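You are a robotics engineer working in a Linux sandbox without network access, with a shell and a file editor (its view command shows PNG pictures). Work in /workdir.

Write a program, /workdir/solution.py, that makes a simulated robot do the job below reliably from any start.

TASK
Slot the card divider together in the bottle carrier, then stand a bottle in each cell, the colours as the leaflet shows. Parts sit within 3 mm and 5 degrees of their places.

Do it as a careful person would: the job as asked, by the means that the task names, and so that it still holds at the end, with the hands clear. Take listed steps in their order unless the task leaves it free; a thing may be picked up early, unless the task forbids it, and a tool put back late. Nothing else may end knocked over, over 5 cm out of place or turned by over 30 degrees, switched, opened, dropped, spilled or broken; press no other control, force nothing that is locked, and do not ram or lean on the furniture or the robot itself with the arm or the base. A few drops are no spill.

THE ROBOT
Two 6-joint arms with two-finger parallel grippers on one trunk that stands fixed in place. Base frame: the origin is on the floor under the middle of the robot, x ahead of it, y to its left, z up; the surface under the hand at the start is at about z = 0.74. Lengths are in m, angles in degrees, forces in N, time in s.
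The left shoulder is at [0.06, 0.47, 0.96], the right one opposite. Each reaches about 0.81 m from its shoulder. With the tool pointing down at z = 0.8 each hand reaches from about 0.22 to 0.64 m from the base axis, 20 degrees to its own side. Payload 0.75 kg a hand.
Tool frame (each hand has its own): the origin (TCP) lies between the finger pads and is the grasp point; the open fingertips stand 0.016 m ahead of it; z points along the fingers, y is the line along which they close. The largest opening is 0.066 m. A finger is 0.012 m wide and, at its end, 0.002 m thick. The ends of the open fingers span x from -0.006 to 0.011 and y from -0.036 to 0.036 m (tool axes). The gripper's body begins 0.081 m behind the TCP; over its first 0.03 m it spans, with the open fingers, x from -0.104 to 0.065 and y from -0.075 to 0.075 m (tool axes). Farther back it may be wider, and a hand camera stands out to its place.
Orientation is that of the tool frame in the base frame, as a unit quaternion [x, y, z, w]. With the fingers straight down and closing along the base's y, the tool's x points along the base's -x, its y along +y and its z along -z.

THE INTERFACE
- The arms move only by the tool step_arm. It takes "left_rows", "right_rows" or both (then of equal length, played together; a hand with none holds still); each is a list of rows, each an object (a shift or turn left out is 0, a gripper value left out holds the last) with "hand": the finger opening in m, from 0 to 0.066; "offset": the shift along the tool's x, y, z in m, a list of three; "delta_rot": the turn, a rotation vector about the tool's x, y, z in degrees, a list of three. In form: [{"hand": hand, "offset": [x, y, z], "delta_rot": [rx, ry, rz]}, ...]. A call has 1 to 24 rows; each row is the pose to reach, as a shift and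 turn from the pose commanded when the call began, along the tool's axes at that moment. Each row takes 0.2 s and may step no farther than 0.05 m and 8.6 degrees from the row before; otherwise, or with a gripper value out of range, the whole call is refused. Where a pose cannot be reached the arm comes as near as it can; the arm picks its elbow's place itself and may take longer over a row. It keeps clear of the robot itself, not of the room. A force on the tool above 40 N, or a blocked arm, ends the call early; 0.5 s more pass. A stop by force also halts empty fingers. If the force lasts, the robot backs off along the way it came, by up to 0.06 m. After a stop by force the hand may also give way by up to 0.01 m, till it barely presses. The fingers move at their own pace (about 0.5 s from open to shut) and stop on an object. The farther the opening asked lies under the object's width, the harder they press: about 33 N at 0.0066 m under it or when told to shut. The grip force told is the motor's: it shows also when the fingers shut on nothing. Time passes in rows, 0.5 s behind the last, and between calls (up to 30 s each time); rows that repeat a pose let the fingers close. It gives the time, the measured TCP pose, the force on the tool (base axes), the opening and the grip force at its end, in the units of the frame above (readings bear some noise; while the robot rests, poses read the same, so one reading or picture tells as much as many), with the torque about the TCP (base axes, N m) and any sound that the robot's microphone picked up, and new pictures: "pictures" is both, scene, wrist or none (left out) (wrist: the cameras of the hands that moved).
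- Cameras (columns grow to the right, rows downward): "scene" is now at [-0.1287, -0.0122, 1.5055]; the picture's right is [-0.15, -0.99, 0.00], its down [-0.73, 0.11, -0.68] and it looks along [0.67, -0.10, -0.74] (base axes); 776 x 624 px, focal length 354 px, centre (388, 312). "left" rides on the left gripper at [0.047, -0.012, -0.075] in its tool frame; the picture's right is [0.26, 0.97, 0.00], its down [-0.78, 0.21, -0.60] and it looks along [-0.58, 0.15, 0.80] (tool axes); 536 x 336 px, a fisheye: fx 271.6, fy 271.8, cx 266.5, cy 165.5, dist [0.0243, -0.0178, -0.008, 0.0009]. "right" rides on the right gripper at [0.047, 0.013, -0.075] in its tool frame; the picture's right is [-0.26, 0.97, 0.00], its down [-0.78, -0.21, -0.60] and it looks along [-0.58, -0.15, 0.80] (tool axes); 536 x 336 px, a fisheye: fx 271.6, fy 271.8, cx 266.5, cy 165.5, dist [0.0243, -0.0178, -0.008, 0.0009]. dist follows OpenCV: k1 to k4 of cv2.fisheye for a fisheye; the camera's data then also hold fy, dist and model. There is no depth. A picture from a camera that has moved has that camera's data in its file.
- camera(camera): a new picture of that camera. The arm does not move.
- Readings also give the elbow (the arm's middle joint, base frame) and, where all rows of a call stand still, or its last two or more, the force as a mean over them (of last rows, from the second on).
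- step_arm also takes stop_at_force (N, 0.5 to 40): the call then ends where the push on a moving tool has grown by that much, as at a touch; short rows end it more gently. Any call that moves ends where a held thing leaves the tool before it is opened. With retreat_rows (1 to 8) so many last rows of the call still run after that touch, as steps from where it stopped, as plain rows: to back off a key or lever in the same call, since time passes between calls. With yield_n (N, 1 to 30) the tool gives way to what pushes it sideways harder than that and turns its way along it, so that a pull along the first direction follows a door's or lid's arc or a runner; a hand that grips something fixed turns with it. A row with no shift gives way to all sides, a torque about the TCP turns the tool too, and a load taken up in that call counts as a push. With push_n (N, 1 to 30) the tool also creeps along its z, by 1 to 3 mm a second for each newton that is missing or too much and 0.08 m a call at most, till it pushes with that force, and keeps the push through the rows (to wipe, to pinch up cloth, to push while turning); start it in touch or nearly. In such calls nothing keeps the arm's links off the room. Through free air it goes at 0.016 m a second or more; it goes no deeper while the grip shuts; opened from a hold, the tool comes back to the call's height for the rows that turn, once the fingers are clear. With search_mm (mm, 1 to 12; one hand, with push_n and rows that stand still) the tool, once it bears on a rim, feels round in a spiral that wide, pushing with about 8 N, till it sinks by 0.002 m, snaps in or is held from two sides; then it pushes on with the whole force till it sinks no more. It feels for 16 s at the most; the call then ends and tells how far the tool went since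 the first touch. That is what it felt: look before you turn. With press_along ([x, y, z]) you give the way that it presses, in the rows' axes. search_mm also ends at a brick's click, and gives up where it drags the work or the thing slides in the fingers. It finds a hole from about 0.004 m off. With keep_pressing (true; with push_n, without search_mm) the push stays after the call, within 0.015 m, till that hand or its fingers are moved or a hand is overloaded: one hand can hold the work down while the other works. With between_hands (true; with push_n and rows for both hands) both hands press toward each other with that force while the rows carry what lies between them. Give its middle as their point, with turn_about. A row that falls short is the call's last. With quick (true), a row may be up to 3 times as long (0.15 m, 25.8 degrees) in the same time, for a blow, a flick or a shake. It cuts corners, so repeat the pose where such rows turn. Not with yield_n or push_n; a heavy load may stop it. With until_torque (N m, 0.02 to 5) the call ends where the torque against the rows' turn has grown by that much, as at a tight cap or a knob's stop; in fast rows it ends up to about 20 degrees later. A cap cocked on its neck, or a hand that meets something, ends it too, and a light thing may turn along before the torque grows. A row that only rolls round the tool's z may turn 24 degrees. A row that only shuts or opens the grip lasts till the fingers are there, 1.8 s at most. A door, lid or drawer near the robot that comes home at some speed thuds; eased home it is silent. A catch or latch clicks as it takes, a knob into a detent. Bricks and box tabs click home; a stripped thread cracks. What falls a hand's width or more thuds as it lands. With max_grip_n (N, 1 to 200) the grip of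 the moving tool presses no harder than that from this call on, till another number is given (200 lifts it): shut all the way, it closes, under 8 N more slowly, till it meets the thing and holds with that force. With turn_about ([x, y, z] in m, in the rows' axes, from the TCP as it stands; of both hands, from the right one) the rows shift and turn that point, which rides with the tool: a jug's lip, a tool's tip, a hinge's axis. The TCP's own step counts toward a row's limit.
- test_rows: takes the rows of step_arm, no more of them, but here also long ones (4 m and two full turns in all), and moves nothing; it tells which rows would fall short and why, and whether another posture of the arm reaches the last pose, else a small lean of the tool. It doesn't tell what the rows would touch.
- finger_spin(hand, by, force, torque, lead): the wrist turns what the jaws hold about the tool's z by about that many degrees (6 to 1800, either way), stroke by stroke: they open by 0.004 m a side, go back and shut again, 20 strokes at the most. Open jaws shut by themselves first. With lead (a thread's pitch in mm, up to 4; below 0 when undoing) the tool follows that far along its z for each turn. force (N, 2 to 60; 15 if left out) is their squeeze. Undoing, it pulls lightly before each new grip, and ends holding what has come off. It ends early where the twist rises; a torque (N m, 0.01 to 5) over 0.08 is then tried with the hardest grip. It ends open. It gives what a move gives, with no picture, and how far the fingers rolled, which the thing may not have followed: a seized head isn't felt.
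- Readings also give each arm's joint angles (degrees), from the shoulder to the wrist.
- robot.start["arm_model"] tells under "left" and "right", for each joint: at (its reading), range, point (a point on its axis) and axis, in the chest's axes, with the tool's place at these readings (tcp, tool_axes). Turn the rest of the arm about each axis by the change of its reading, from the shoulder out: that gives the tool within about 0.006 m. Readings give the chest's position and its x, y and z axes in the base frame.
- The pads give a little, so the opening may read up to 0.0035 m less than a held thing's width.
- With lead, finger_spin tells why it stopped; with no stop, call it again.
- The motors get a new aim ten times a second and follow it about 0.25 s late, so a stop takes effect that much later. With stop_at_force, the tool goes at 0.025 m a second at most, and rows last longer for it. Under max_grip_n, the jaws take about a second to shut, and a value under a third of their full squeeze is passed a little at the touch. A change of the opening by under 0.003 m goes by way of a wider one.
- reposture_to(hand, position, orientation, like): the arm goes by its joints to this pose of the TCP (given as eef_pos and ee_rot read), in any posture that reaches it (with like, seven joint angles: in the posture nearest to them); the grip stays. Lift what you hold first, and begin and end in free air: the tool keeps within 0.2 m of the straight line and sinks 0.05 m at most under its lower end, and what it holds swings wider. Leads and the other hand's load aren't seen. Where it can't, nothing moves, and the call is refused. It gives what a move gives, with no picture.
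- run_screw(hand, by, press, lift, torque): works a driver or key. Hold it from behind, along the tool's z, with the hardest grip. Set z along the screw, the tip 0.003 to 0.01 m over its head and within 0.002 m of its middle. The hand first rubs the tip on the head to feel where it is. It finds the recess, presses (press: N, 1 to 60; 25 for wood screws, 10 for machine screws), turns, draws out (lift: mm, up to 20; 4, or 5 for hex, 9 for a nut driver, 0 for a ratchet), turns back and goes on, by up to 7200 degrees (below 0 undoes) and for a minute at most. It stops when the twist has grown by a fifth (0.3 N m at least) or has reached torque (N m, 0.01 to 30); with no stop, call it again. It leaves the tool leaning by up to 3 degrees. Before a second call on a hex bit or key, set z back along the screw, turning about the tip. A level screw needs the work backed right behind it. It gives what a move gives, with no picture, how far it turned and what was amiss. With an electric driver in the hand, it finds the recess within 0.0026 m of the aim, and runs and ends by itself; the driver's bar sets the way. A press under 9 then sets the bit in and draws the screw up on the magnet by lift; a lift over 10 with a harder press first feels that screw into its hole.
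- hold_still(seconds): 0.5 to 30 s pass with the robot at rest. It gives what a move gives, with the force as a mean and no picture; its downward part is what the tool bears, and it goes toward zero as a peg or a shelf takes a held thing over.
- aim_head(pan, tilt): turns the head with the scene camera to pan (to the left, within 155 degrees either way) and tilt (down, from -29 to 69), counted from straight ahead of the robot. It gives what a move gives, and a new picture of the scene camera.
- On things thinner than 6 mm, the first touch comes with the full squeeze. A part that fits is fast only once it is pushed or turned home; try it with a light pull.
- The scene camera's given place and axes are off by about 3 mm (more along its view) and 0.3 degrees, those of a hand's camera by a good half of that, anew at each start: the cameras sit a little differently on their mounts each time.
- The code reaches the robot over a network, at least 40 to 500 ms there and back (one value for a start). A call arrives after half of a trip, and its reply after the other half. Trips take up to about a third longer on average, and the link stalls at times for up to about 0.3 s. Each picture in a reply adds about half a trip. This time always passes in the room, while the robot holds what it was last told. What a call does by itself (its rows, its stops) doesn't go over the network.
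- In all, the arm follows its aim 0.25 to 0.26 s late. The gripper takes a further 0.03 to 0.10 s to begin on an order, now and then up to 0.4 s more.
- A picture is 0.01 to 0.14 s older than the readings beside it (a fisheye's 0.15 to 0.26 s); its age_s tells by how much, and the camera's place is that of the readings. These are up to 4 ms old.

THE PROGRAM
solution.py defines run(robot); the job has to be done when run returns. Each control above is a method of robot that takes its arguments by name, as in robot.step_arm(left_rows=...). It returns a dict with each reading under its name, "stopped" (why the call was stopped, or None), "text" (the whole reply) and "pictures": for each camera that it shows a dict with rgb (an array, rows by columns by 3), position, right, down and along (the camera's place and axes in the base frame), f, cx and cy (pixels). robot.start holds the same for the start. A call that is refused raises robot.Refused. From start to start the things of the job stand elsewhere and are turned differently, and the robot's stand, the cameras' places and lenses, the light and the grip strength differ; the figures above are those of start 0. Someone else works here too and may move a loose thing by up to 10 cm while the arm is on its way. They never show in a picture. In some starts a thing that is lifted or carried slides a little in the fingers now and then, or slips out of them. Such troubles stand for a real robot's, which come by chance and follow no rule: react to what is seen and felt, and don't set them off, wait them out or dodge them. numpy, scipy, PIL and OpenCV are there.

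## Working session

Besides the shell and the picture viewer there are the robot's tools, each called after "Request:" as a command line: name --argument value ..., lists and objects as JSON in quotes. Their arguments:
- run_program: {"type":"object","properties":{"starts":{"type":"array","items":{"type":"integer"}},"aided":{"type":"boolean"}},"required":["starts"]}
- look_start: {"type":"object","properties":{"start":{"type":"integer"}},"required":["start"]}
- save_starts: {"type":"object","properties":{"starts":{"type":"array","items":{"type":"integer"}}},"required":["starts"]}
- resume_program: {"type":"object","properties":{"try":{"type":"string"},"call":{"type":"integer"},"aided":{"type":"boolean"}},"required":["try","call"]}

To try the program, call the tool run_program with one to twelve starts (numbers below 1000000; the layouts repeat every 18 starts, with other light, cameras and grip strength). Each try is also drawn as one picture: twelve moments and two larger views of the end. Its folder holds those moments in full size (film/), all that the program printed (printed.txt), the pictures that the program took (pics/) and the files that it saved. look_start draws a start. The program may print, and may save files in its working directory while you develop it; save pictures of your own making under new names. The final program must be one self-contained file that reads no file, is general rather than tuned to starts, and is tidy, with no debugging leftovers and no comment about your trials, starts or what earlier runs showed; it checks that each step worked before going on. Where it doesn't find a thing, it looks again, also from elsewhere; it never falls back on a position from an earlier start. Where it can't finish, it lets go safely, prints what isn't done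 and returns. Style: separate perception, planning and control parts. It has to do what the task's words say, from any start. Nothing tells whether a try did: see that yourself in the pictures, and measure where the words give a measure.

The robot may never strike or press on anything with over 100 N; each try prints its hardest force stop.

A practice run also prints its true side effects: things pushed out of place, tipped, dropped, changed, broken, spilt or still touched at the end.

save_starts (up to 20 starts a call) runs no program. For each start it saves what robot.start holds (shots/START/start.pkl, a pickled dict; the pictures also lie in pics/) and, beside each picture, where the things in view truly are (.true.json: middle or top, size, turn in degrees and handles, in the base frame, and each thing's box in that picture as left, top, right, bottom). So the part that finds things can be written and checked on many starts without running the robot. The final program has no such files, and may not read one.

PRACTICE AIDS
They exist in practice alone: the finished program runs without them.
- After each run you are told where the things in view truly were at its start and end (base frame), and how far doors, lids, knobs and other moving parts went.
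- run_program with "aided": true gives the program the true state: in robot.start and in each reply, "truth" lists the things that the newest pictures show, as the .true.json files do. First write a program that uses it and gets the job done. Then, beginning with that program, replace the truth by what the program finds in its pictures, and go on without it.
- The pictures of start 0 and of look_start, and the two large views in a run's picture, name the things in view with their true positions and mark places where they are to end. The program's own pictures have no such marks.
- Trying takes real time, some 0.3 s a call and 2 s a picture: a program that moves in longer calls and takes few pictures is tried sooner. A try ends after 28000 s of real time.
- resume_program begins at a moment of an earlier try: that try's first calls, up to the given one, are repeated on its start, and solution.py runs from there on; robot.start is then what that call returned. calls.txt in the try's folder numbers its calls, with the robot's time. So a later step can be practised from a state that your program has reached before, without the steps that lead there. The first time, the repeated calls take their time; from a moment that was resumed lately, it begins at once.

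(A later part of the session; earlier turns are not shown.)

```bash
cd /workdir && cat src/d_survey.py src/e_plan.py
```

```text
# ======================================================================================================================
# Perception: finding the things and reading the leaflet
# ======================================================================================================================

GRID = 0.002
LEAST_LIKENESS = 0.55


def colour_votes(views, points, others):
    """How many sightings of the points show each of the bottles' colours."""
    seen = np.concatenate([np.zeros((0, 3))] + [at_pixels(view.colours, view.project(points[view.sees(points, others)]))
                                                for view in views])
    tinge = seen @ np.transpose([TINTS[colour] for colour in COLOURS[1:]]) / (seen.mean(1, keepdims=True) + 0.05)
    return np.bincount(np.c_[np.full(len(seen), 0.25), tinge].argmax(1), minlength=len(COLOURS))


def cap_colour(views, bottle, others):
    votes = colour_votes(views, carry(bottle.pose, ring(CAP_RADIUS / 2, BOTTLE_HEIGHT)),
                         [other for other in others if other is not bottle])
    return COLOURS[votes.argmax()] if votes.any() else None


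class Level:
    """The edges of several views laid on one level plane, in which the tops of standing things are matched."""

    def __init__(self, views, height, others):
        axes = [np.arange(low, high, GRID) for low, high in WORK_AREA.T]
        self.spots = np.stack(np.broadcast_arrays(axes[0][:, None], axes[1], height), -1)
        self.layers = []
        for view in views:
            sparse = self.spots[1::3, 1::3]
            seen = view.sees(sparse.reshape(-1, 3), others).reshape(sparse.shape[:2])
            seen = cv2.resize(np.float32(seen), self.spots.shape[1::-1])
            self.layers.append((view, np.float32(view.project(self.spots)), seen))

    def matches(self, model, turns, count):
        """Copies of the model where its top fits best, tried at so many turns within a half turn."""
        corners, tint, _ = patches(model)[0]
        slopes, cover = 0, 0
        for view, pixels, seen in self.layers:
            slope = np.array(np.gradient(cv2.remap(view.tints[list(TINTS).index(tint)], pixels, None, cv2.INTER_LINEAR)))
            slopes, cover = slopes + seen * slope / (np.hypot(*slope) + CONTRAST), cover + seen
        points, tangents = contour(corners, 10 * Z, 0.05 * GRID)
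        if model.kind == "carrier":
            inner = contour(patches(model)[1][0], 10 * Z, 0.05 * GRID)
            points, tangents = np.r_[points, inner[0]], np.r_[tangents, -inner[1]]
        yaws, scores = np.arange(turns) * np.pi / turns, []
        for turn in rot(Z, yaws):
            cells, inward = np.rint(points @ turn.T / GRID).astype(int)[:, :2], np.cross(tangents, Z) @ turn.T
            half = np.abs(cells).max(0)
            kernels = np.zeros((*(2 * half + 1), 3), np.float32)
            np.add.at(kernels, tuple((cells + half).T), (inward + Z) / len(points))
            along_x, along_y, seen = (cv2.filter2D(image, -1, kernels[..., k], borderType=cv2.BORDER_CONSTANT)
                                      for k, image in enumerate((*slopes, cover)))
            scores.append((along_x + along_y) / (seen + 0.5))
        best = np.max(scores, axis=0)
        peaks = np.argwhere(best == maximum_filter(best, 15))
        return [replace(model, pose=on_table(*self.spots[i, j, :2], yaws[np.argmax([s[i, j] for s in scores])],
                                             model.pose[2, 3] - TABLE))
                for i, j in peaks[np.argsort(-best[tuple(peaks.T)])[:count]]]


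def nearest_views(views, spot, others, count=4):
    """The views that show the spot, as far as they are among the nearest."""
    showing = [view for view in views if view.sees(spot[None], others)[0]]
    return sorted(showing, key=lambda view: np.linalg.norm(view.eye - spot))[:count]


def confirm(views, candidates, others):
    """Fit each candidate where it stands; those that the views bear out, the best first."""
    rated = []
    for thing in candidates:
        near = nearest_views(views, thing.top, others)
        if near:
            fit(near, [thing], [sliding(thing, 3 * MM, 2 * DEG * (thing.kind != "bottle"))], others)
            rated.append((likeness(near, thing, others), thing))
    return [thing for rating, thing in sorted(rated, key=lambda pair: -pair[0]) if rating >= LEAST_LIKENESS]


def likeness(views, thing, others):
    """How well the views agree that the thing is where its pose says, from 0 to 1."""
    top, rest = (support(views, thing, others, patch) for patch in (0, 1))
    if thing.kind != "bottle":
        return (top + rest) / 2
    if cap_colour(views, thing, others) != thing.colour:
        return 0.0
    return top ** 2 if thing.colour == "clear" else (top + 2 * rest) / 3


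def apart(candidates, distance):
    """The candidates without those that stand within the distance of an earlier one."""
    kept = []
    for thing in candidates:
        if all(flat_distance(thing.pose, other.pose) > distance for other in kept):
            kept.append(thing)
    return kept


def find_carrier(views):
    """The carrier, its x axis toward the robot's right, or None."""
    model = Thing("carrier", on_table(0, 0, height=SIZE["mat"][2]))
    for carrier in confirm(views, Level(views, model.top[2], []).matches(model, 60, 4), []):
        if carrier.pose[1, 0] > 0:
            carrier.pose = carrier.pose @ HALF_TURN
        return carrier
    return None


def find_mat(views, carrier):
    mat = Thing("mat", shifted(carrier.pose, -Z * SIZE["mat"][2]))
    fit(views, [mat], [sliding(mat, 0.015, 4 * DEG)], [carrier])
    return mat if support(views, mat, [carrier]) > 0.5 else None


def find_strips(views, kinds, others):
    """Strips that stand on the table, at most one for each entry of kinds."""
    level, found = Level(views, TABLE + STRIP_HEIGHT, others), []
    for kind, turns in (("long", 60), ("short", 36)):
        if kind in kinds:
            candidates = level.matches(Thing(kind, on_table(0, 0)), turns, 6 + 3 * kinds.count(kind))
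            candidates = [strip for strip in candidates if not overlaps(strip, others + found)]
            found += apart(confirm(views, candidates, others + found), 0.025)[:kinds.count(kind)]
    return found


def find_bottles(views, others):
    """Bottles that stand on the table, of each colour the likeliest first."""
    level, found = Level(views, TABLE + BOTTLE_HEIGHT, others), []
    for colour in reversed(COLOURS):
        candidates = level.matches(Thing("bottle", on_table(0, 0), colour), 1, 10)
        candidates = [bottle for bottle in candidates if not overlaps(bottle, others + found)]
        found += apart(confirm(views, candidates, others + found), 0.04)
    return found


def overlaps(thing, others):
    """Whether the middle of the thing lies in or right beside the ground plan of another."""
    middle = carry(thing.pose, Z * SIZE[thing.kind][2] / 2)
    return any((np.abs(carry(inverse(other.pose), middle)[:2]) < SIZE[other.kind][:2] / 2 + 0.01).all()
               for other in others if other.kind not in ("mat", "stand"))


def find_leaflet(views):
    guesses = [Thing("leaflet", on_table(x, y, -np.pi / 2, 0.008) @ pose(rotation=rot(X, -LEAFLET_LEAN)))
               for x in (0.62, 0.72, 0.82) for y in (-0.24, -0.08, 0.08, 0.24)]
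    for shift, turn, kept in ((0.045, 8 * DEG, 3), (0.01, 3 * DEG, 1)):
        for leaflet in guesses:
            fit(views, [leaflet], [sliding(leaflet, shift, turn)])
        guesses = sorted(guesses, key=lambda leaflet: -likeness(views, leaflet, []))[:kept]
    return guesses[0] if likeness(views, guesses[0], []) > 0.5 else None


def read_leaflet(views, leaflet, others):
    """The colours of the cells, the front row first and each from the left; None unless all are plain to see."""
    views, colours = nearest_views(views, carry(leaflet.pose, PLAN_MIDDLE), others), []
    if not views or not locate(views, [leaflet], [sliding(leaflet, 5 * MM, DEG)], others, [leaflet]):
        return None
    for row, column in itertools.product((-0.5, 0.5), (-1.5, -0.5, 0.5, 1.5)):
        disc = PLAN_MIDDLE + (X * column + Z * row) * PLAN_PITCH + ring(0.27 * PLAN_PITCH, 0)[:, [0, 2, 1]]
        votes = colour_votes(views, carry(leaflet.pose, disc), others)
        if votes.max() < max(40, 0.7 * votes.sum()):
            return None
        colours.append(COLOURS[votes.argmax()])
    return colours


def looks_bare(view, spot, others):
    """Whether the view shows nothing but the table round the spot."""
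    points = carry(spot, np.r_[ring(0.015, 0)[::3], ring(0.03, 0)[::2], ring(0.045, 0)])
    seen = at_pixels(view.colours, view.project(points[view.sees(points, others)]))
    return len(seen) > 0.6 * len(points) and np.abs(seen - 1).max() < 0.3


@dataclass(eq=False)
class Place:
    """Where a part belongs, in the carrier's frame, and the part that sits there."""
    name: str
    kind: str
    offset: np.ndarray
    colour: str = ""
    part: Thing = None

    def takes(self, thing):
        return (thing.kind, thing.colour) == (self.kind, self.colour)


class Table:
    """What is known of the things on the table. The places are listed in the order of work."""

    def __init__(self):
        self.carrier = self.mat = self.leaflet = None
        self.stands, self.loose = [], []
        self.cells = [Place(f"{row} cell {column + 1}", "bottle", pose([(column - 1.5) * PITCH, y * PITCH, FLOOR]))
                      for row, y in (("front", -0.5), ("back", 0.5)) for column in range(4)]
        self.places = [Place("long grooves", "long", pose(FLOOR * Z))]
        self.places += [Place(f"{name} slot", "short", pose([x * PITCH, 0, FLOOR], rot(Z, np.pi / 2)))
                        for name, x in (("middle", 0), ("right", 1), ("left", -1))]
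        self.places += [self.cells[k] for k in (1, 2, 0, 3, 5, 6, 4, 7)]

    @property
    def seated(self):
        return [place.part for place in self.places if place.part]

    @property
    def open_places(self):
        return [place for place in self.places if not place.part]

    def things(self, *without):
        known = [self.carrier, self.mat, self.leaflet, *self.stands, *self.seated, *self.loose]
        return [thing for thing in known if thing and thing not in without]

    def in_carrier(self, offset):
        return self.carrier.pose @ offset

    def carrier_play(self, shift=2 * MM, turn=0.7 * DEG):
        return sliding(self.carrier, shift, turn, self.seated)

    @property
    def landmarks(self):
        return [thing for thing in (self.carrier, self.mat) if thing]

    def misfit(self, part, place):
        """How far the part's middle is from where it belongs."""
        middle = Z * SIZE[part.kind][2] / 2
        return np.linalg.norm(carry(part.pose, middle) - carry(self.in_carrier(place.offset), middle))

    def sits_right(self, part, place, tolerance=PLACE_TOLERANCE):
        return self.misfit(part, place) <= tolerance and lean(part.pose) <= LEAN_TOLERANCE

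    def find_fixtures(self, views):
        """Find the carrier, or follow it with what is in it, and the leaflet. Whether both were seen."""
        self.leaflet = self.leaflet or find_leaflet(views)
        if self.carrier:
            seen = locate(views, [self.carrier, *self.seated], [self.carrier_play(0.015, 4 * DEG)], self.things(),
                          [self.carrier])
        else:
            seen = self.carrier = find_carrier(views)
            self.mat = self.carrier and find_mat(views, self.carrier)
        return bool(seen and self.leaflet)

    def take_stock(self, views):
        """Replace what is known of the loose parts by what the views show, and read the leaflet if that is due."""
        self.loose = []
        parts = self.parts_in_open_places(views)
        strips = find_strips(views, [place.kind for place in self.open_places], self.things() + parts)
        parts += strips + find_bottles(views, self.things() + parts + strips)
        if not self.cells[0].colour:
            colours = read_leaflet(views, self.leaflet, self.things(self.leaflet) + parts)
            for cell, colour in zip(self.cells, colours or []):
                cell.colour = colour
        for part in parts:
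            places = [place for place in self.open_places if place.takes(part) and self.sits_right(part, place)]
            if places:
                places[0].part = part
            elif any(place.takes(part) for place in self.lacking()):
                self.loose.append(part)
        self.stands = apart(self.stands + [Thing("stand", part.pose) for part in strips if part in self.loose], 0.02)

    def parts_in_open_places(self, views):
        """The parts that stand in the carrier without being known to."""
        first, candidates = self.open_places[0], []
        for place in self.open_places if first.kind == "bottle" else [first]:
            part = Thing(place.kind, self.in_carrier(place.offset))
            if part.kind == "bottle":
                part.colour = cap_colour(nearest_views(views, part.top, self.things()), part, self.things()) or "clear"
            candidates.append(part)
        return confirm(views, candidates, self.things())

    def lacking(self):
        """The open places for which no loose part is known."""
        places = self.open_places
        for part in self.loose:
            places = [place for place in places if place is not next((p for p in places if p.takes(part)), None)]
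        return places


# ======================================================================================================================
# Planning: clearance, routes and viewpoints
# ======================================================================================================================

WIDE_OPEN = 0.066
LONGEST_SPAN = 0.601
# The robot's own platform and the feet of its arms.
FURNITURE = [(pose([-0.13, 0, 0.785]), np.array([0.3, 0.7, 0.045]), 0),
             *((pose([0.06, y, 0.83]), np.full(3, 0.06), 0.06) for y in (-0.47, 0.47))]


def joined(balls):
    """One set of balls out of several, each for one posture or many."""
    return (np.concatenate([centres.reshape(-1, 3) for centres, _ in balls]),
            np.concatenate([np.broadcast_to(radii, centres.shape[:-1]).ravel() for centres, radii in balls]))


class Room:
    """What an arm has to keep clear of: the table (or a higher level), things and the other arm's balls."""

    def __init__(self, things, balls=None, level=TABLE):
        self.solids = FURNITURE + [solid for thing in things for solid in thing.solids()]
        self.balls, self.level = balls, level

    def clearance(self, centres, radii):
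        """The least gap of each set of balls, counted up to 5 cm."""
        points = centres.reshape(-1, 3)
        gaps = points[:, 2] - self.level
        for T, half, rounding in self.solids:
            near = (np.abs(points - T[:3, 3]) < np.abs(T[:3, :3]) @ half + 0.095).all(1)
            beyond = np.maximum(np.abs((points[near] - T[:3, 3]) @ T[:3, :3]) - half + [rounding, rounding, 0], 0)
< truncated lines 310-390 >
...f the points that it would show."""
    shown = [lens.shows(lens.project(carry(inverse(T), points)), WIDE_OPEN) & ~hidden(T[:3, 3], points, things, balls)
             for T in cameras]
    return np.mean(shown, axis=1) if shown else np.zeros(0)


def travel(start, goals):
    return np.abs(goals - start).max(-1)


def rim_points(carrier):
    corners = carry(carrier.pose, patches(carrier)[0][0])
    return np.linspace(corners, np.roll(corners, 1, 0), 6, endpoint=False).reshape(-1, 3) + Z * MM


def plan_calibration_view(calibration, start, carrier, room):
    """The posture whose picture of the carrier tells most about the arm's errors; or None."""
    first = not calibration.sightings
    q, cameras = viewpoints(calibration, carrier.top, (0.3, 0.35) if first else (0.24, 0.3, 0.36),
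                            FROM_ABOVE + FROM_ASIDE + ASKEW, room, 0.05 if first else 0.025)
    merit = 8 * share_in_sight(calibration.lens, cameras, rim_points(carrier)) - 0.7 * travel(start, q)
    if not first:
        merit += [np.linalg.slogdet(calibration.play(joints, []).spread)[1] for joints in q]
    merit -= 8 * (travel(start, q) < 10 * DEG)
    return q[merit.argmax()] if len(q) else None


def plan_overview(calibration, start, aim, carrier, room):
    """A posture for a picture of the table round the aim, if possible with the carrier in it; or None."""
    q, cameras = viewpoints(calibration, aim, (0.3, 0.35), FROM_ABOVE + FROM_ASIDE[:1], room, 0.025)
    around = aim + np.r_[ring(0.08, 0)[::4], ring(0.17, 0)[::2]]
    merit = (2 * share_in_sight(calibration.lens, cameras, around) - 0.12 * travel(start, q)
             + share_in_sight(calibration.lens, cameras, rim_points(carrier)))
    return q[merit.argmax()] if len(q) else None


def plan_watch(calibration, start, thing, carrier, others, worker):
    """A posture from which the free hand sees a held thing over the carrier along the thing's y; or None."""
    x, y, z = SIZE[thing.kind] * [0.5, 0.5, 0.7]
    outline = carry(thing.pose, [[a * x, 0, b * z] for a in (-1, 1) for b in (0, 0.15, 0.3, 0.6, 1)] +
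                    [[a * x, 0, 0] for a in (-0.5, 0, 0.5)])
    q, cameras = viewpoints(calibration, (2 * thing.pose[:3, 3] + carrier.top) / 3, (0.23, 0.28, 0.34), FROM_ASIDE,
                            Room(others, joined([worker])), 0.03)
    merit = np.abs(cameras[:, :3, 2] @ thing.pose[:3, 1]) - 0.15 * travel(start, q)
    merit -= 3 * np.linalg.norm(cameras[:, :3, 3] - thing.pose[:3, 3], axis=1)
    if thing.kind == "bottle":
        # Glass shows best against the plain table, that is, from higher up.
        merit += 4 * np.minimum(unit(cameras[:, :3, 3] - thing.top)[:, 2], 0.3)
    best = np.argsort(-merit)[:70]
    in_the_way = (worker[0][len(worker[0]) // 2], worker[1])
    merit = merit[best] + sum(
        weight * share_in_sight(calibration.lens, cameras[best], points, things, in_the_way)
        for weight, points, things in ((2.5, outline, others), (1.5, rim_points(carrier), [*others, thing])))
    return q[best[merit.argmax()]] if len(q) else None


# ======================================================================================================================
# Planning: which hand takes a thing how, and by way of where
# ======================================================================================================================

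RISES = np.array([0, 0.03, 0.06, 0.095, 0.125, 0.162])
TILTS = np.array([12, 20, 28, 35, 42, 48, 54, 59, 63, 67, 72]) * DEG
FINGERTIP = 0.016 * Z
# How far the fingers open round a thing, outside the carrier and in it.
OPENING_OUTSIDE = {"long": 0.022, "short": 0.022, "bottle": 0.036}
OPENING_INSIDE = {"long": 0.016, "short": 0.016, "bottle": 0.029}
# How far a strip can lean in its stand.
STAND_PLAY = 3 * DEG


@dataclass(eq=False)
class Station:
    """How an arm stands at a thing: the thing's pose, the tool's in the thing's frame, the joints at each rise."""
    chain: Chain
    pose: np.ndarray
    grasp: np.ndarray
    joints: np.ndarray
    opening: float = 0.0
    cost: float = 0.0

    def swept(self, opening):
        return arm_balls(self.chain, self.joints, hand_balls(opening))


@dataclass
class Leg:
    """One hand's share in moving a thing."""
    start: Station
    end: Station
    cost: float


def raised(chain, T, rise):
    """Tool poses moved up, and toward the shoulder as far as reach demands; and that distance."""
    T = shifted(T, np.multiply.outer(rise, Z))
    wrist = chain.wrist_offset(T)
    allowed = np.sqrt(np.maximum(LONGEST_SPAN ** 2 - wrist[..., 2] ** 2, 0))
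    pull = np.maximum(np.linalg.norm(wrist[..., :2], axis=-1) - allowed, 0)
    return shifted(T, -pull[..., None] * unit(wrist * [1, 1, 0])), pull


def grasps_for(kind):
    """Tool poses in the thing's frame, and their costs. For the sake of reach, a cap may be held nearer to the
    fingertips, and the long strip near its end or just pinched there."""
    def fan(point, tilts, cost, setback=0.0):
        return pose(point, tool_rotation(0.0, tilts)) @ pose(-setback * Z), cost + ((tilts / DEG - 35) / 20) ** 2

    if kind == "bottle":
        fans = [fan([0, 0, 0.128], TILTS, 0), fan([0, 0, 0.128], TILTS[3:], 1.5, 0.008)]
    elif kind == "short":
        fans = [fan([-0.029, 0, 0.072], TILTS, 0)]
    else:
        fans = [fan([-0.025, 0, 0.072], TILTS, 0), fan([-0.075, 0, 0.072], TILTS[3:], 4),
                fan([-0.07, 0, 0.075], TILTS[:5], 4, FINGERTIP[2])]
    return tuple(map(np.concatenate, zip(*fans)))


def bite(kind, grasps):
    """How far the fingertips reach below the thing's top."""
    return SIZE[kind][2] - grasps[..., 2, 3] - grasps[..., 2, :3] @ FINGERTIP


def ways_round(kind, T):
    """The poses in which the thing looks the same."""
    turns = 36 if kind == "bottle" else 2
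    return T @ pose(rotation=rot(Z, np.arange(turns) * 2 * np.pi / turns))


def ways_to_take(thing):
    """As ways_round; a strip may also be taken by fingers that lean across it."""
    poses = ways_round(thing.kind, thing.pose)
    if thing.kind == "bottle":
        return poses
    leans = np.r_[0, mirrored([[3], [5], [7], [8.5], [10], [11.5], [13], [15]], 0).ravel()] * DEG
    yielded, hinge = np.clip(leans, -STAND_PLAY, STAND_PLAY), Z * (STRIP_HEIGHT - 5 * MM)
    leaning = pose(rotation=rot(X, yielded)) @ pose(hinge, rot(X, leans - yielded)) @ pose(-hinge)
    return (poses[:, None] @ leaning).reshape(-1, 4, 4)


def find_stations(chain, kind, poses, choices, room, opening, straight, rises=RISES):
    """The best station for each grasp and each way that the wrist is rolled. The hand must be able to go straight
    up by `straight`, and the thing has to be clear of the room above that."""
    grasps, grasp_costs = choices
    T, pull = raised(chain, (poses[:, None] @ grasps)[:, :, None], rises)
    q = chain.solve(T)
    across = np.arcsin(np.abs(poses[:, 2, 1] - poses[0, 2, 1] * np.sign(poses[:, :3, 0] @ poses[0, :3, 0])))
    wrench = np.outer(np.maximum(across - STAND_PLAY, 0), bite(kind, grasps))
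    able = workable(chain, q).all(-1) & ~pull[..., rises <= straight].any(-1) & (wrench < 1.5 * MM)
    way, grasp = np.nonzero(able & (np.abs(np.diff(q, axis=-2)) < 1).all((-1, -2)))
    q, pull = q[way, grasp], pull[way, grasp]
    gap = room.clearance(*arm_balls(chain, q, hand_balls(opening))).min(-1)
    for index in np.unique(grasp):
        load = arm_balls(chain, q[grasp == index][:, rises > straight], load_balls(kind, inverse(grasps[index])))
        drawn_in = pull[grasp == index][:, rises > straight] > 0
        gap[grasp == index] = np.minimum(gap[grasp == index],
                                         np.where(drawn_in, room.clearance(*load), 1).min(-1, initial=1))
    cost = (grasp_costs[grasp] + across[way] / DEG + 8 * wrench[way, grasp] / MM + np.exp((0.008 - gap) / 0.004)
            + np.exp((36 * DEG - q[:, rises <= straight, 2].min(-1)) / (8 * DEG)) + 10 * pull[:, -1]
            + np.exp((20 * DEG - q[..., 4].min(-1)) / (8 * DEG)) + np.exp((q[:, 0, 1] - 66 * DEG) / (2 * DEG))
            + np.exp((np.abs(q[..., 5]).max(-1) - 168 * DEG) / (5 * DEG)) + 0.2 * np.abs(np.pi - np.abs(q[:, 0, 5])))
    return {(grasp[k], q[k, 0, 5] > 0): Station(chain, poses[way[k]], grasps[grasp[k]], q[k], opening, cost[k])
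            for k in np.argsort(-cost) if gap[k] > 3 * MM}


def best_leg(kind, starts, ends):
    """The cheapest pair of stations with one grasp; a bottle is not swung round to the wrist's other roll."""
    legs = [Leg(a, b, a.cost + b.cost + 0.2 * travel(a.joints[-1], b.joints[-1]))
            for (grasp, roll), a in starts.items() for (other_grasp, other_roll), b in ends.items()
            if grasp == other_grasp and (roll == other_roll or kind != "bottle")]
    return min(legs, key=lambda leg: leg.cost, default=None)


def total(legs):
    return sum(leg.cost + 2.5 for leg in legs) if legs and all(legs) else np.inf


def plan_move(chains, thing, goal, others, spots=(), held=None):
    """One or two legs that bring the thing to the goal, or None. Between two legs a strip goes from hand to hand and
    a bottle stands on one of the spots. `held` is the station of a hand that has the thing already."""
    kind, room, choices = thing.kind, Room(others), grasps_for(thing.kind)
    if held:
        choices = np.r_[choices[0], [held.grasp]], np.r_[choices[1], 0]

    def stations(poses):
        inside = overlaps(Thing(kind, poses[0]), [other for other in others if other.kind == "carrier"])
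        opening, straight = (OPENING_INSIDE[kind], RISES[3]) if inside else (OPENING_OUTSIDE[kind], RISES[1])
        return {chain: {key: station for key, station
                        in find_stations(chain, kind, poses, choices, room, opening, straight).items()
                        if not inside or kind == "bottle" or bite(kind, station.grasp) > 0.012} for chain in chains}

    def legs(starts, ends):
        return [best_leg(kind, starts[chain], ends[chain]) for chain in starts]

    starts = ({held.chain: {(len(choices[0]) - 1, held.joints[0, 5] > 0): held}} if held
              else stations(ways_to_take(thing)))
    if not any(starts.values()):
        return None
    ends = stations(ways_round(kind, goal))
    plans = [[leg] for leg in legs(starts, ends)]
    if min(map(total, plans)) > 6 and any(ends.values()):
        if kind == "bottle":
            vias = [stations(ways_round(kind, spot)) for spot in spots]
        else:
            vias = [{chain: meeting(chain, kind, choices, room, x, y) for chain in chains}
                    for x in (0.34, 0.42) for y in (-0.05, 0.05)]
        plans += [[first, second] for via in vias for first in legs(starts, via) for second in legs(via, ends)
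                  if first and second and (kind == "bottle" or first.end.chain is not second.start.chain)]
    best = min(plans, key=total)
    return best if total(best) < np.inf else None


def meeting(chain, kind, choices, room, x, y):
    """Stations at a strip that is held up across the table, each hand keeping to its own end."""
    T = on_table(x, y, -np.sign(chain.shoulder[1]) * np.pi / 2, RISES[-1] + 0.01)
    stations = find_stations(chain, kind, T[None], choices, room, OPENING_OUTSIDE[kind], 1.0, RISES[:3])
    return {key: station for key, station in stations.items() if carry(station.grasp, -0.1 * Z)[0] < -0.078}


def free_spots(things):
    """Places on the table with room round a bottle, those that both arms reach best first."""
    spots = np.mgrid[0.27:0.66:0.03, -0.54:0.4:0.03, TABLE:TABLE + 1].reshape(3, -1).T
    column = spots[:, None] + np.outer([0, 0.06, 0.12], Z)
    spots = spots[Room(things, level=0).clearance(column, np.array([0.01, 0.035, 0.035])) > 0.03]
    return [pose(spot) for spot in spots[np.argsort(np.hypot(spots[:, 0] - 0.06, np.abs(spots[:, 1]) + 0.47))]]


def spread_out(spots, count):
    return [thing.pose for thing in apart([Thing("bottle", spot) for spot in spots], 0.07)[:count]]


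def plan_filling(chains, table, place, relays, without=()):
    """The loose part for a place, and its legs. Of like parts, one farther left goes to a place farther left."""
    parts = sorted((part for part in table.loose if place.takes(part)), key=lambda part: part.pose[1, 3])
    if place.kind == "bottle" and any(other.colour == place.colour and other.offset[0, 3] > place.offset[0, 3]
                                      for other in table.open_places):
        parts.reverse()
    options = []
    for rank, part in enumerate(parts):
        legs = plan_move(chains, part, table.in_carrier(place.offset), table.things(part, *without), relays)
        options.append((total(legs) + 4 * rank, part, legs))
        if options[-1][0] < 4 * rank + 8:
            break
    return min(options, key=lambda option: option[0], default=(0, None, None))[1:]


def plan_aside(chains, table, thing, spots, held=None):
    """The legs that put a thing down well away from the carrier and the strips, or None."""
    busy = [table.carrier, *table.stands]
    spots = [spot for spot in spots if min(flat_distance(spot, other.pose) for other in busy) > 0.26
             and flat_distance(spot, thing.pose) > 0.05]
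    plans = [plan_move(chains, thing, spot, table.things(thing), held=held) for spot in spread_out(spots, 5)]
    return min(plans, key=total, default=None)


def plan_step(chains, table, spots, load=None, held=None):
    """The thing to move next, its place (None for a bottle that is only in the way) and its legs; or None.
    What a hand holds, or what stands amiss in the carrier, comes first."""
    place, relays = table.open_places[0], spread_out(spots, 6)
    first = load or next((part for part in table.loose if overlaps(part, [table.carrier])), None)
    if first:
        legs = place.takes(first) and plan_move(chains, first, table.in_carrier(place.offset), table.things(first),
                                                relays, held)
        if legs:
            return first, place, legs
        legs = first.kind == "bottle" and plan_aside(chains, table, first, spots, held)
        return (first, None, legs) if legs else None
    part, legs = plan_filling(chains, table, place, relays)
    if total(legs) > 8:
        bottles = [thing for thing in table.loose if thing.kind == "bottle"]
        free_part, free_legs = plan_filling(chains, table, place, relays, bottles)
        if total(free_legs) < total(legs) - 5:
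            swept = joined([station.swept(station.opening) for leg in free_legs for station in (leg.start, leg.end)])
            gaps = {bottle: Room([bottle], level=0).clearance(*swept) for bottle in bottles if bottle is not free_part}
            for bottle in sorted((bottle for bottle in gaps if gaps[bottle] < 0.01), key=gaps.get):
                aside = plan_aside(chains, table, bottle, spots)
                if aside:
                    return bottle, None, aside
    return (part, place, legs) if legs else None
```

```bash
cd /workdir && sed -n 36,65p src/b_shapes.py && sed -n 1,25p src/c_fit.py && sed -n 28,120p src/e_plan.py
```

```text
# Balls (x, y, z, radius) in the tool frame that cover one shut finger and the rest of the hand.
FINGER_BALLS = mirrored([[3, 1, 12, 3.5], [5, 3, 3, 5], [8, 6, -8, 7], [11, 9, -20, 9], [14, 12, -34, 12],
                         [17, 15, -52, 16], [17, 20, -72, 18]], 0) * MM
HAND_BALLS = np.r_[mirrored(mirrored([[14, 20, -93, 22], [14, 57, -93, 22]], 0), 1),
                   [[-85, 0, -113, 30], [-45, 0, -105, 22], [52, 0, -88, 22], [0, 0, -130, 36], [0, 0, -165, 36]]] * MM


def hand_balls(opening):
    return np.r_[mirrored(FINGER_BALLS + [0, opening / 2, 0, 0], 1), HAND_BALLS]


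def load_balls(kind, in_hand):
    """Balls that cover a thing which has the given pose in the tool frame."""
    if kind == "bottle":
        centres, radius = np.outer([0.018, 0.04, 0.062, 0.084], Z), BOTTLE_RADIUS + 2 * MM
    else:
        length, radius = SIZE[kind][0], 0.012
        along = np.linspace(0.008 - length / 2, length / 2 - 0.008, round(length / 0.02))
        centres = [[x, 0, z] for x in along for z in (0.008, 0.04, 0.074)]
    return np.c_[carry(in_hand, centres), np.full(len(centres), radius)]


def arm_balls(chain, q, tool_balls):
    """Centres (for one posture or many) and radii of the tool's balls and of those along the arm's links."""
    elbow, wrist, R = chain.links(chain.true_joints(q))
    tcp = wrist + R[5][..., 2] * chain.HAND
    tool = tcp[..., None, :] + tool_balls[:, :3] @ np.swapaxes(R[5], -1, -2)
    share = np.linspace(0, 1, 7)[:-1, None]
    links = [a[..., None, :] + share * (b - a)[..., None, :] for a, b in ((wrist, elbow), (elbow, chain.shoulder))]
    return np.concatenate([tool, *links], -2) + chain.errors[12:15], np.r_[tool_balls[:, 3], np.full(12, 0.042)]


# ======================================================================================================================
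# Perception: pictures and outlines
# ======================================================================================================================

COLOURS = ("clear", "green", "amber", "blue")
# Colour weights under which the inside of an outline reads higher than its outside.
TINTS = {"bright": (0.25, 0.25, 0.25), "dark": (-0.25, -0.25, -0.25), "brown": (0.8, 0.0, -0.8),
         "green": (-0.6, 1.0, -0.4), "amber": (0.9, -0.5, -0.4), "blue": (-0.5, -0.4, 0.9)}
CONTRAST = 0.07
EDGE_NOISE = 1.5
LEAST_SUPPORT = 0.5
WORK_AREA = np.array([[0.16, -0.72], [0.92, 0.6]])
# The leaflet leans back, and its view of the filled carrier from above is at its lower right.
LEAFLET_LEAN, PLAN_MIDDLE, PLAN_PITCH = 30 * DEG, np.array([0.128, 0, 0.065]), 0.033
# Two convex pieces that cover one shut finger, in the tool frame.
FINGER_HULLS = [np.array(corners) * MM for corners in (
    [[-4, 1, 18], [6, 0, 18], [-18, 4, -42], [18, 4, -50], [-22, 30, -46], [22, 26, -46]],
    [[-19, 4, -38], [-22, 7, -78], [-20, 36, -50], [27, 10, -48], [23, 28, -50], [27, 6, -58], [31, 26, -58],
     [30, 7, -82], [14, 28, -76]])]


def frame_of(picture):
    u, _, v = np.linalg.svd(np.c_[picture["right"], picture["down"], picture["along"]])
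        """The least gap of each set of balls, counted up to 5 cm."""
        points = centres.reshape(-1, 3)
        gaps = points[:, 2] - self.level
        for T, half, rounding in self.solids:
            near = (np.abs(points - T[:3, 3]) < np.abs(T[:3, :3]) @ half + 0.095).all(1)
            beyond = np.maximum(np.abs((points[near] - T[:3, 3]) @ T[:3, :3]) - half + [rounding, rounding, 0], 0)
            beside = np.maximum(np.hypot(beyond[:, 0], beyond[:, 1]) - rounding, 0)
            gaps[near] = np.minimum(gaps[near], np.hypot(beside, beyond[:, 2]))
        if self.balls is not None:
            distances, nearest = KDTree(self.balls[0]).query(points, 4)
            gaps = np.minimum(gaps, (distances - self.balls[1][nearest]).min(1))
        return np.minimum((gaps.reshape(centres.shape[:-1]) - radii).min(-1), 0.05)


def workable(chain, q):
    """Whether postures lie inside the joints' ranges, with neither elbow nor wrist straight or folded up."""
    margin = np.array([4, 1, 4, 4, 8, 4]) * DEG
    inside = ((q > chain.low + margin) & (q < chain.high - margin)).all(-1)
    wrist_bend = q[..., 4] + min(chain.errors[4], 0)
    return inside & (q[..., 2] > 20 * DEG) & (q[..., 2] < 155 * DEG) & (wrist_bend > 9 * DEG)


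def level_path(chain, stops):
    """A path through four stops on which the tool only turns as it must between the first and the last."""
    q = np.concatenate([np.linspace(a, b, 10) for a, b in zip(stops, stops[1:])])
    T, swing = chain.true_pose(q), rot(Z, q[:, 0])
    ends = Rotation.from_matrix((np.swapaxes(swing, 1, 2) @ T[:, :3, :3])[[0, -1]])
    R = swing @ Slerp([0, 1], ends)(np.clip((np.arange(30) - 10) / 9, 0, 1)).as_matrix()
    return chain.solve(pose(T[:, :3, 3] + (R - T[:, :3, :3])[:, :, 2] * chain.HAND, R))


def paced(chain, stops):
    """The path through the stops in rows of even length, shorter ones at both ends."""
    q = np.r_[[stops[0]], chain.divide(stops, 0.02, 5 * DEG)]
    T = chain.read_pose(q)
    D = inverse(T[:-1]) @ T[1:]
    length = np.r_[0, np.cumsum(np.max([np.linalg.norm(D[:, :3, 3], axis=1) / 0.028,
                                        Rotation.from_matrix(D[:, :3, :3]).magnitude() / (7 * DEG),
                                        np.abs(np.diff(q, axis=0)).max(1) / (10 * DEG)], axis=0) + 1e-9)]
    marks = np.cumsum(np.r_[0.35, 0.7, np.ones(max(int(length[-1]) - 1, 0)), 0.7, 0.35])
    marks *= length[-1] / marks[-1]
    return np.transpose([np.interp(marks, length, column) for column in q.T])


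def plan_route(chain, start, goal, tool_balls, room, upright=False, margin=0.015):
    """Rows from one posture to another, drawing the hand up and in on the way as far as needed; or None."""
    ends = room.clearance(*arm_balls(chain, np.array([start, goal]), tool_balls))
    for share, high in itertools.product((0, 0.15, 0.3, 0.5, 0.75, 1), ([5, 70], [-25, 110])):
        lifted = [q + share * np.r_[0, np.array(high) * DEG - q[1:3], 0, 0, 0] for q in (start, goal)]
        stops = np.array([start, *lifted, goal])
        if upright:
            stops = level_path(chain, stops)
            if not (np.abs(np.diff(stops, axis=0)) < 1).all() or (np.abs(stops[:, 3:]) > chain.high[3:] - DEG).any():
                continue
        path = paced(chain, stops)
        rows = np.arange(len(path))
        needed = np.minimum(np.minimum(ends[0] + 0.004 * rows, ends[1] + 0.004 * rows[::-1]) - 2 * MM, margin)
        if (room.clearance(*arm_balls(chain, path, tool_balls)) >= needed).all():
            return path
    return None


def parked(chain, q):
    """A posture beside the work, out of the scene camera's way."""
    return np.r_[np.array([20 * np.sign(chain.shoulder[1]), -20, 108, 0, 88]) * DEG, np.clip(q[5], -2.7, 2.7)]


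FROM_ABOVE = [(tilt, np.pi) for tilt in (25 * DEG, 37 * DEG, 50 * DEG, 62 * DEG)]
FROM_ASIDE = [(tilt, 0.0) for tilt in (-10 * DEG, 3 * DEG, 15 * DEG, 27 * DEG)]
ASKEW = [(tilt, roll) for tilt in (15 * DEG, 35 * DEG) for roll in (-np.pi / 2, np.pi / 2)]


def viewpoints(calibration, aim, distances, attitudes, room, margin):
    """Free postures in which the hand's camera looks at the aim, and the camera's poses in them."""
    chain, mount = calibration.chain, calibration.lens.mount
    azimuth, tilt, roll, distance = np.transpose(
        [(a, *b, c) for a in np.arange(24) * 15 * DEG for b in attitudes for c in distances])
    R = tool_rotation(azimuth, tilt, roll) @ mount[:3, :3]
    cameras = pose(aim - distance[:, None] * R[:, :, 2], R)
    q = chain.solve(cameras @ inverse(mount))
    free = workable(chain, q) & (q[:, 2] > 35 * DEG)
    free[free] = room.clearance(*arm_balls(chain, q[free], hand_balls(WIDE_OPEN))) >= margin
    return q[free], cameras[free]


def share_in_sight(lens, cameras, points, things=(), balls=None):
    """For each pose of a hand's camera the share of the points that it would show."""
    shown = [lens.shows(lens.project(carry(inverse(T), points)), WIDE_OPEN) & ~hidden(T[:3, 3], points, things, balls)
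             for T in cameras]
    return np.mean(shown, axis=1) if shown else np.zeros(0)


def travel(start, goals):
```

```bash
cd /workdir && cat src/f_arm.py src/g_skills.py
```

```text
# ======================================================================================================================
# Control: moving an arm
# ======================================================================================================================

class Trouble(Exception):
    """A step did not work."""


class NotSeen(Trouble):
    """A picture does not show a thing where it was thought to be."""


class Arm:
    """Drives one arm along joint paths, leading each joint by its sag and by the friction in its way of travel."""

    SAG = np.array([0, 0.165, 0.18, 0.55, 0.55, 0]) * DEG
    FRICTION = np.array([0.27, 0.18, 0.40, 0.14, 0.11, 0.28]) * DEG
    FRICTION_PER_LOAD = np.array([0, 0.077, 0, 0.15, 0, 0]) * DEG
    REVERSAL = np.array([0.05, 0.1, 0.12, 0.15, 0.15, 0.2]) * DEG
    LEAST_ELBOW = 17 * DEG

    def __init__(self, robot, side):
        self.robot, self.side = robot, side
        self.chain = Chain(side, robot.start)
        self.load = self.in_hand = None
        self.note(robot.start)
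        self.calibration = Calibration(self.chain, self.q, robot.start["pictures"][side])
        self.way = np.zeros(6)
        self.bias = -self.trail(self.q, self.way)
        self.command = self.q.copy()

    def note(self, reply):
        self.q = self.chain.joints_from(reply)
        self.opening = reply[self.side + "_gripper_width"]
        if self.load:
            self.load.pose = self.pose @ self.in_hand

    @property
    def pose(self):
        return self.chain.true_pose(self.q)

    def tool_balls(self):
        balls = hand_balls(self.opening)
        return np.r_[balls, load_balls(self.load.kind, self.in_hand)] if self.load else balls

    def balls(self):
        return arm_balls(self.chain, self.q, hand_balls(self.opening))

    def trail(self, q, way):
        """How far the joints come to rest from their command after travelling this way."""
        load = self.chain.gravity(q)
        return self.SAG * load - way * (self.FRICTION + self.FRICTION_PER_LOAD * np.abs(load))

    def anchor(self):
        """In free air: command an absolute pose, so that later steps, which are relative, start from a known one."""
        self.command = self.q - self.trail(self.q, 0.0)
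        T = self.chain.read_pose(self.command)
        like = np.insert(self.command * self.chain.signs / DEG, 2, 0.0)
        self.note(self.robot.reposture_to(hand=self.side, position=T[:3, 3].tolist(), like=like.tolist(),
                                          orientation=Rotation.from_matrix(T[:3, :3]).as_quat().tolist()))
        self.way, self.bias = np.zeros(6), np.zeros(6)

    def send(self, commands, opening=None, **options):
        """Play joint commands as rows, as many calls as that takes."""
        commands = self.chain.divide([self.command, *commands], 0.045, 8 * DEG)
        for first in range(0, len(commands), 24):
            part = commands[first:first + 24]
            steps = inverse(self.chain.read_pose(self.command)) @ self.chain.read_pose(part)
            rows = [{"offset": T[:3, 3].round(6).tolist(),
                     "delta_rot": Rotation.from_matrix(T[:3, :3]).as_rotvec(degrees=True).round(4).tolist()}
                    for T in steps]
            if opening is not None:
                rows = [dict(row, hand=opening) for row in rows]
            reply = self.robot.step_arm(**{self.side + "_rows": rows}, **options)
            self.note(reply)
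            self.command = part[-1]
            if reply["stopped"] or "out of reach" in reply["text"]:
                self.command = self.q - self.trail(self.q, self.way) - self.bias
                raise Trouble(f"the {self.side} arm stopped: {reply['stopped'] or 'out of reach'}")

    def follow(self, path, opening=None, free=True):
        """Move through the joint readings of the path, one row each. Only a move in free air trims the bias."""
        if np.isnan(path).any():
            raise Trouble(f"the {self.side} arm does not reach")
        commands, before = [], self.q
        for q in path:
            self.way = np.clip(self.way + (q - before) / self.REVERSAL, -1, 1)
            commands.append(q - self.trail(q, self.way) - self.bias)
            before = q
        low = np.where(np.arange(6) == 2, self.LEAST_ELBOW, self.chain.low + 0.5 * DEG)
        self.send(np.clip(commands, low, self.chain.high - 0.5 * DEG), opening)
        if free:
            self.bias += 0.35 * np.clip(self.q - path[-1], -DEG, DEG)

    def glide(self, *goals, step=0.012, free=True):
        """Move the tool in straight lines through true poses."""
        poses = [self.pose]
        for goal in goals:
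            twist = twist_between(poses[-1], goal, goal[:3, 3])
            rows = int(max(np.linalg.norm(twist[:3]) / step, np.linalg.norm(twist[3:]) / (2 * DEG))) + 1
            poses.extend(line(poses[-1], goal, rows))
        self.follow(self.chain.solve(np.array(poses[1:])), free=free)

    def settle(self, goal, points, tolerance, tries=3, free=True):
        """Glide to a pose, and correct till the points, given in the tool frame, are where they should be."""
        for _ in range(tries):
            self.glide(goal, free=free)
            if np.linalg.norm((carry(self.pose, points) - carry(goal, points)) * [1, 1, 0.5], axis=1).max() < tolerance:
                break

    def move_over(self, T, first, last, opening=None):
        """Move up or down between two heights above a pose, gently at both ends."""
        share = (1 - np.cos(np.linspace(0, np.pi, int(abs(last - first) / 0.018) + 3)[1:])) / 2
        self.follow(self.chain.solve(raised(self.chain, T, first + share * (last - first))[0]), opening)

    def rise(self, height):
        self.move_over(self.pose, 0.0, height)

    def grip(self, opening):
        self.send([self.command], opening)

    def feels(self, kind):
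        """Whether the shut fingers stand as far apart as a thing of this kind keeps them."""
        return 0.011 < self.opening < 0.024 if kind == "bottle" else 0.001 < self.opening < 0.008

    def let_go(self, opening):
        self.load = None
        self.grip(opening)

    def load_play(self):
        """How the load may sit otherwise than thought: it can slide and swivel between the pads."""
        turn = [0.7, 1.3, 0.7] if self.load.kind == "bottle" else [0.5, 3, 0.5]
        return play_in(self.pose, [self.load], np.array([3, 1.2, 3]) * MM, np.array(turn) * DEG)


# ======================================================================================================================
# Control: both arms and the cameras
# ======================================================================================================================

class Rig:
    """Moves the arms among the things and past each other, and looks with the cameras."""

    def __init__(self, robot, table):
        self.robot, self.table = robot, table
        self.arms = [Arm(robot, side) for side in SIDES]
        self.surveyed = False

    def arm_at(self, station):
        return next(arm for arm in self.arms if arm.chain is station.chain)

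    def other(self, arm):
        return next(other for other in self.arms if other is not arm)

    def room(self, arm):
        """Till all parts are found, a bottle may stand anywhere."""
        level = TABLE if self.surveyed else TABLE + BOTTLE_HEIGHT
        return Room(self.table.things(arm.load), self.other(arm).balls(), level)

    def route(self, arm, goal):
        balls = arm.tool_balls() if arm.load else np.r_[arm.tool_balls(), hand_balls(WIDE_OPEN)]
        upright = bool(arm.load) and arm.load.kind == "bottle"
        path = plan_route(arm.chain, arm.q, goal, balls, self.room(arm), upright)
        return plan_route(arm.chain, arm.q, goal, balls, self.room(arm)) if path is None and upright else path

    def travel(self, arm, goal, right_of_way=True):
        """Bring the arm to a posture, an empty hand wide open; with right of way the other arm is parked if need be."""
        path = self.route(arm, goal)
        if path is None and right_of_way:
            self.park(self.other(arm))
            path = self.route(arm, goal)
        if path is None:
            raise Trouble(f"the {arm.side} arm has no free way")
        arm.follow(path, None if arm.load else WIDE_OPEN)

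    def park(self, arm, right_of_way=False):
        goal = parked(arm.chain, arm.q)
        if travel(arm.q, goal) > 5 * DEG:
            self.travel(arm, goal, right_of_way)

    def approach(self, station):
        """Clear the station of the other arm and go to its top."""
        arm = self.arm_at(station)
        other = self.other(arm)
        if not other.load and Room([], other.balls(), level=0).clearance(*station.swept(WIDE_OPEN)).min() < 0.025:
            self.park(other)
        self.travel(arm, station.joints[-1], not other.load)
        return arm

    def scene_view(self):
        picture = self.robot.camera(camera="scene")["pictures"]["scene"]
        centres, radii = joined([arm.balls() for arm in self.arms])
        return View(picture["rgb"], Lens(picture), frame_of(picture), (centres, radii + 0.01))

    def hand_views(self, arms):
        reply = self.robot.hold_still(seconds=0.5)
        for arm in self.arms:
            arm.chain.slack = np.eye(4)
            arm.note(reply)
        return [View(self.robot.camera(camera=arm.side)["pictures"][arm.side]["rgb"], arm.calibration.lens,
                     arm.calibration.camera_pose(arm.q, arm.chain.errors), self.other(arm).balls(), arm.opening)
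                for arm in arms]

    def look(self, arms, things, plays=(), sought=()):
        """Take a picture with each arm's camera and bring the things, the loads and the arms into line with them."""
        views, holders = self.hand_views(arms), [arm for arm in arms if arm.load]
        expected = [view.pose for view in views]
        own = [arm.calibration.play(arm.q, [view, arm.load] if arm.load else [view]) for arm, view in zip(arms, views)]
        things, plays = [*(arm.load for arm in holders), *things], [*own, *plays, *(a.load_play() for a in holders)]
        others, carrier = self.table.things(), self.table.carrier
        if not locate(views, things, plays, others, sought):
            raise NotSeen("not seen where expected: " + " or ".join(thing.name for thing in sought))
        for arm, view, T, play in zip(arms, views, expected, own):
            if carrier in things and support([view], carrier, others) > 0.7:
                arm.calibration.learn(arm.q, T, view.pose, play)
            arm.calibration.pin(arm.q, view.pose)
        for arm in holders:
            arm.in_hand = inverse(arm.pose) @ arm.load.pose
        return views


# ======================================================================================================================
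# Control: skills
# ======================================================================================================================

RIM = SIZE["carrier"][2] - FLOOR
END_PLAY = 0.5 * MM
HOVER = 1.5 * MM


def close_on(arm, thing, way, station):
    """From just above, shut the fingers on a thing; `way` turns its frame to that in which the grasp is given."""
    grasp = station.grasp
    arm.settle(thing.pose @ way @ grasp, [[0, 0, 0]], 1.5 * MM)
    arm.grip(0.0)
    if not arm.feels(thing.kind):
        arm.grip(station.opening)
        raise Trouble(f"the {arm.side} hand missed the {thing.name}")
    # The pads centre the thing and square it, so only its place in their plane is left over.
    offset = twist_between(inverse(grasp), inverse(arm.pose) @ thing.pose @ way, np.zeros(3))
    arm.load, arm.in_hand = thing, twisted(inverse(grasp), offset * [1, 0, 1, 0, 1, 0], np.zeros(3))


def check_load(arm):
    if not arm.feels(arm.load.kind):
        raise Trouble(f"the {arm.load.name} has left the {arm.side} hand")


def take(rig, thing, station):
    way, turn = inverse(thing.pose) @ station.pose, DEG * (thing.kind in STRIPS)
    arm = rig.approach(station)
    rig.look([arm], [thing], [sliding(thing, 5 * MM, 2 * turn)], [thing])
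    arm.move_over(thing.pose @ way @ station.grasp, RISES[-1], 0.035, station.opening)
    rig.look([arm], [thing], [sliding(thing, 3 * MM, turn)], [thing])
    close_on(arm, thing, way, station)
    try:
        arm.rise(RISES[-1])
    except Trouble:
        if thing.pose[2, 3] < station.pose[2, 3] + RISES[1]:
            arm.let_go(station.opening)
        raise
    check_load(arm)


def hand_over(rig, giving, taking):
    giver = rig.approach(giving)
    giver.move_over(giving.pose @ giving.grasp, RISES[2], 0.0)
    taker, strip, way = rig.approach(taking), giver.load, inverse(giving.pose) @ taking.pose
    check_load(giver)
    rig.look([taker, giver], [], [], [strip])
    taker.move_over(strip.pose @ way @ taking.grasp, RISES[2], RISES[1], taking.opening)
    close_on(taker, strip, way, taking)
    giver.let_go(giving.opening)
    giver.glide(shifted(giver.pose @ pose(-0.04 * Z), 0.03 * Z))
    check_load(taker)


def set_down(rig, station):
    arm = rig.approach(station)
    thing = arm.load
    arm.move_over(station.pose @ station.grasp, RISES[-1], RISES[1])
    check_load(arm)
    rig.look([arm], [], [], [thing])
    arm.glide(shifted(station.pose, 6 * MM * Z) @ inverse(arm.in_hand))
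    arm.glide(shifted(station.pose, -2 * MM * Z) @ inverse(arm.in_hand), step=3 * MM, free=False)
    arm.let_go(station.opening)
    thing.pose = station.pose
    arm.rise(RISES[3])
    rig.look([arm], [thing], [sliding(thing, 3 * MM)], [thing])


def post_watcher(rig, arm, station):
    """Bring the free hand's camera to where it sees the load over its place; the arms that can look at it."""
    watcher, table = rig.other(arm), rig.table
    hovering = replace(arm.load, pose=shifted(station.pose, 0.08 * Z))
    goal = plan_watch(watcher.calibration, watcher.q, hovering, table.carrier, table.things(arm.load),
                      station.swept(arm.opening))
    if goal is None or rig.route(watcher, goal) is None:
        return [arm]
    rig.travel(watcher, goal, right_of_way=False)
    return [arm, watcher]


class Insertion:
    """Brings a hand's load home in the carrier. Targets are poses of the load in the carrier's frame."""

    def __init__(self, rig, station, place):
        self.rig, self.table, self.station, self.place = rig, rig.table, station, place
        self.opening = station.opening
        self.home = inverse(rig.table.carrier.pose) @ station.pose
        self.arm = rig.approach(station)
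        self.part = self.arm.load
        self.eyes = post_watcher(rig, self.arm, station)

    def tool_at(self, target):
        return self.table.in_carrier(target) @ inverse(self.arm.in_hand)

    def measure(self):
        check_load(self.arm)
        self.rig.look(self.eyes, self.table.landmarks, [self.table.carrier_play()], [self.table.carrier, self.part])

    def align(self, target):
        """In free air: look, and bring the load's foot to the target, till a look finds it nearly there."""
        foot = np.outer([-0.5, 0.5], X * SIZE[self.part.kind][0])
        for _ in range(3):
            self.measure()
            error = carry(self.part.pose, foot) - carry(self.table.in_carrier(target), foot)
            self.arm.settle(self.tool_at(target), carry(self.arm.in_hand, foot), 1.0 * MM)
            if np.linalg.norm(error * [1, 1, 0.2], axis=1).max() < 4 * MM:
                return
        raise Trouble(f"the {self.part.name} does not come to rest over the {self.place.name}")

    def lower(self, *targets):
        self.arm.glide(*map(self.tool_at, targets), step=5 * MM, free=False)
        if self.part.pose[2, 3] - self.table.in_carrier(targets[-1])[2, 3] > 4.5 * MM:
            raise Trouble(f"the {self.part.name} is blocked on its way into the {self.place.name}")

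    def above(self, height, aside=(0, 0)):
        return shifted(self.home, [*aside, height])

    def nosing(self, depth, gap, tail=9 * MM):
        """The strip with its far corner so deep under the rim and so far from the wall, its near one higher by tail."""
        length = SIZE[self.part.kind][0]
        corner = [length / 2 + END_PLAY - gap - max(depth, 0) * tail / length, 0, RIM - depth]
        return self.home @ pose(corner, rot(Y, np.arcsin(tail / length))) @ pose(-length / 2 * X)

    def slot_strip(self):
        """The far corner goes into its groove and up to the wall; then the near end has room to swing in."""
        if self.part.kind == "short":
            self.align(self.above(STRIP_HEIGHT + 7 * MM))
            self.lower(self.above(STRIP_HEIGHT - 11 * MM))
            self.lower(self.nosing(-6 * MM, 3 * MM))
            self.measure()
        else:
            self.align(self.nosing(-6 * MM, 3 * MM))
        self.lower(self.nosing(-4 * MM, 3 * MM), self.nosing(4 * MM, 3 * MM))
        self.lower(self.nosing(5 * MM, -1.2 * MM))
        self.lower(self.nosing(7 * MM, -1.5 * MM, 0.0), self.nosing(14 * MM, -1.5 * MM, 0.0))
        back = -END_PLAY * self.home[:2, 0]
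        self.lower(self.above(0.025, back), self.above(HOVER, back))

    def stand_bottle(self):
        """The foot passes the divider's top a little outward, and then the lower rim a little inward."""
        x, y = self.place.offset[:2, 3]
        outward = np.array([np.sign(x) * (abs(x) > PITCH), np.sign(y)]) * MM
        self.align(self.above(STRIP_HEIGHT + 0.01, 3 * outward))
        self.lower(self.above(STRIP_HEIGHT - 0.01, 3 * outward))
        self.lower(self.above(RIM + 0.008, -outward), self.above(RIM - 0.01, -outward))
        self.lower(self.above(2 * HOVER))

    def release(self):
        """Make sure that the load is down in its place, centre it just over the floor, and let go."""
        arm, part, table = self.arm, self.part, self.table
        self.measure()
        if not table.sits_right(part, self.place, 9 * MM if part.kind == "bottle" else 6 * MM):
            raise Trouble(f"the {part.name} has not gone home in the {self.place.name}")
        if part.kind == "bottle":
            arm.settle(self.tool_at(self.above(HOVER)), carry(arm.in_hand, [0.02 * Z]), 0.9 * MM, tries=5, free=False)
        arm.let_go(self.opening)
        part.pose = table.in_carrier(self.home)
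        arm.rise(RISES[3])
        arm.grip(WIDE_OPEN)
        seat = (sliding(part, 2 * MM) if part.kind == "bottle"
                else play_in(part.pose, [part], np.array([1, 1, 2]) * MM, np.array([1, 1, 0.5]) * DEG))
        riding = sliding(table.carrier, 2 * MM, 0.7 * DEG, [*table.seated, part])
        self.rig.look(self.eyes, [part, *table.landmarks], [riding, seat], [table.carrier, part])

    def grip_again(self):
        self.arm.move_over(self.part.pose @ self.station.grasp, RISES[3], RISES[1], self.opening)
        close_on(self.arm, self.part, np.eye(4), self.station)
        self.lower(self.above(2 * HOVER if self.part.kind == "bottle" else 0.0))

    def carry_out(self):
        arm, part, table = self.arm, self.part, self.table
        arm.move_over(self.tool_at(self.home), RISES[-1], (RIM if part.kind == "long" else STRIP_HEIGHT) + 0.022)
        if part.kind == "bottle":
            self.stand_bottle()
        else:
            self.slot_strip()
        self.release()
        for tolerance in (2.2 * MM, 2.4 * MM, 2.7 * MM):
            if not table.sits_right(part, self.place, tolerance):
                self.grip_again()
                self.release()
        if not table.sits_right(part, self.place):
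            raise Trouble(f"the {part.name} does not sit right in the {self.place.name}")
        table.loose.remove(part)
        self.place.part = part
```

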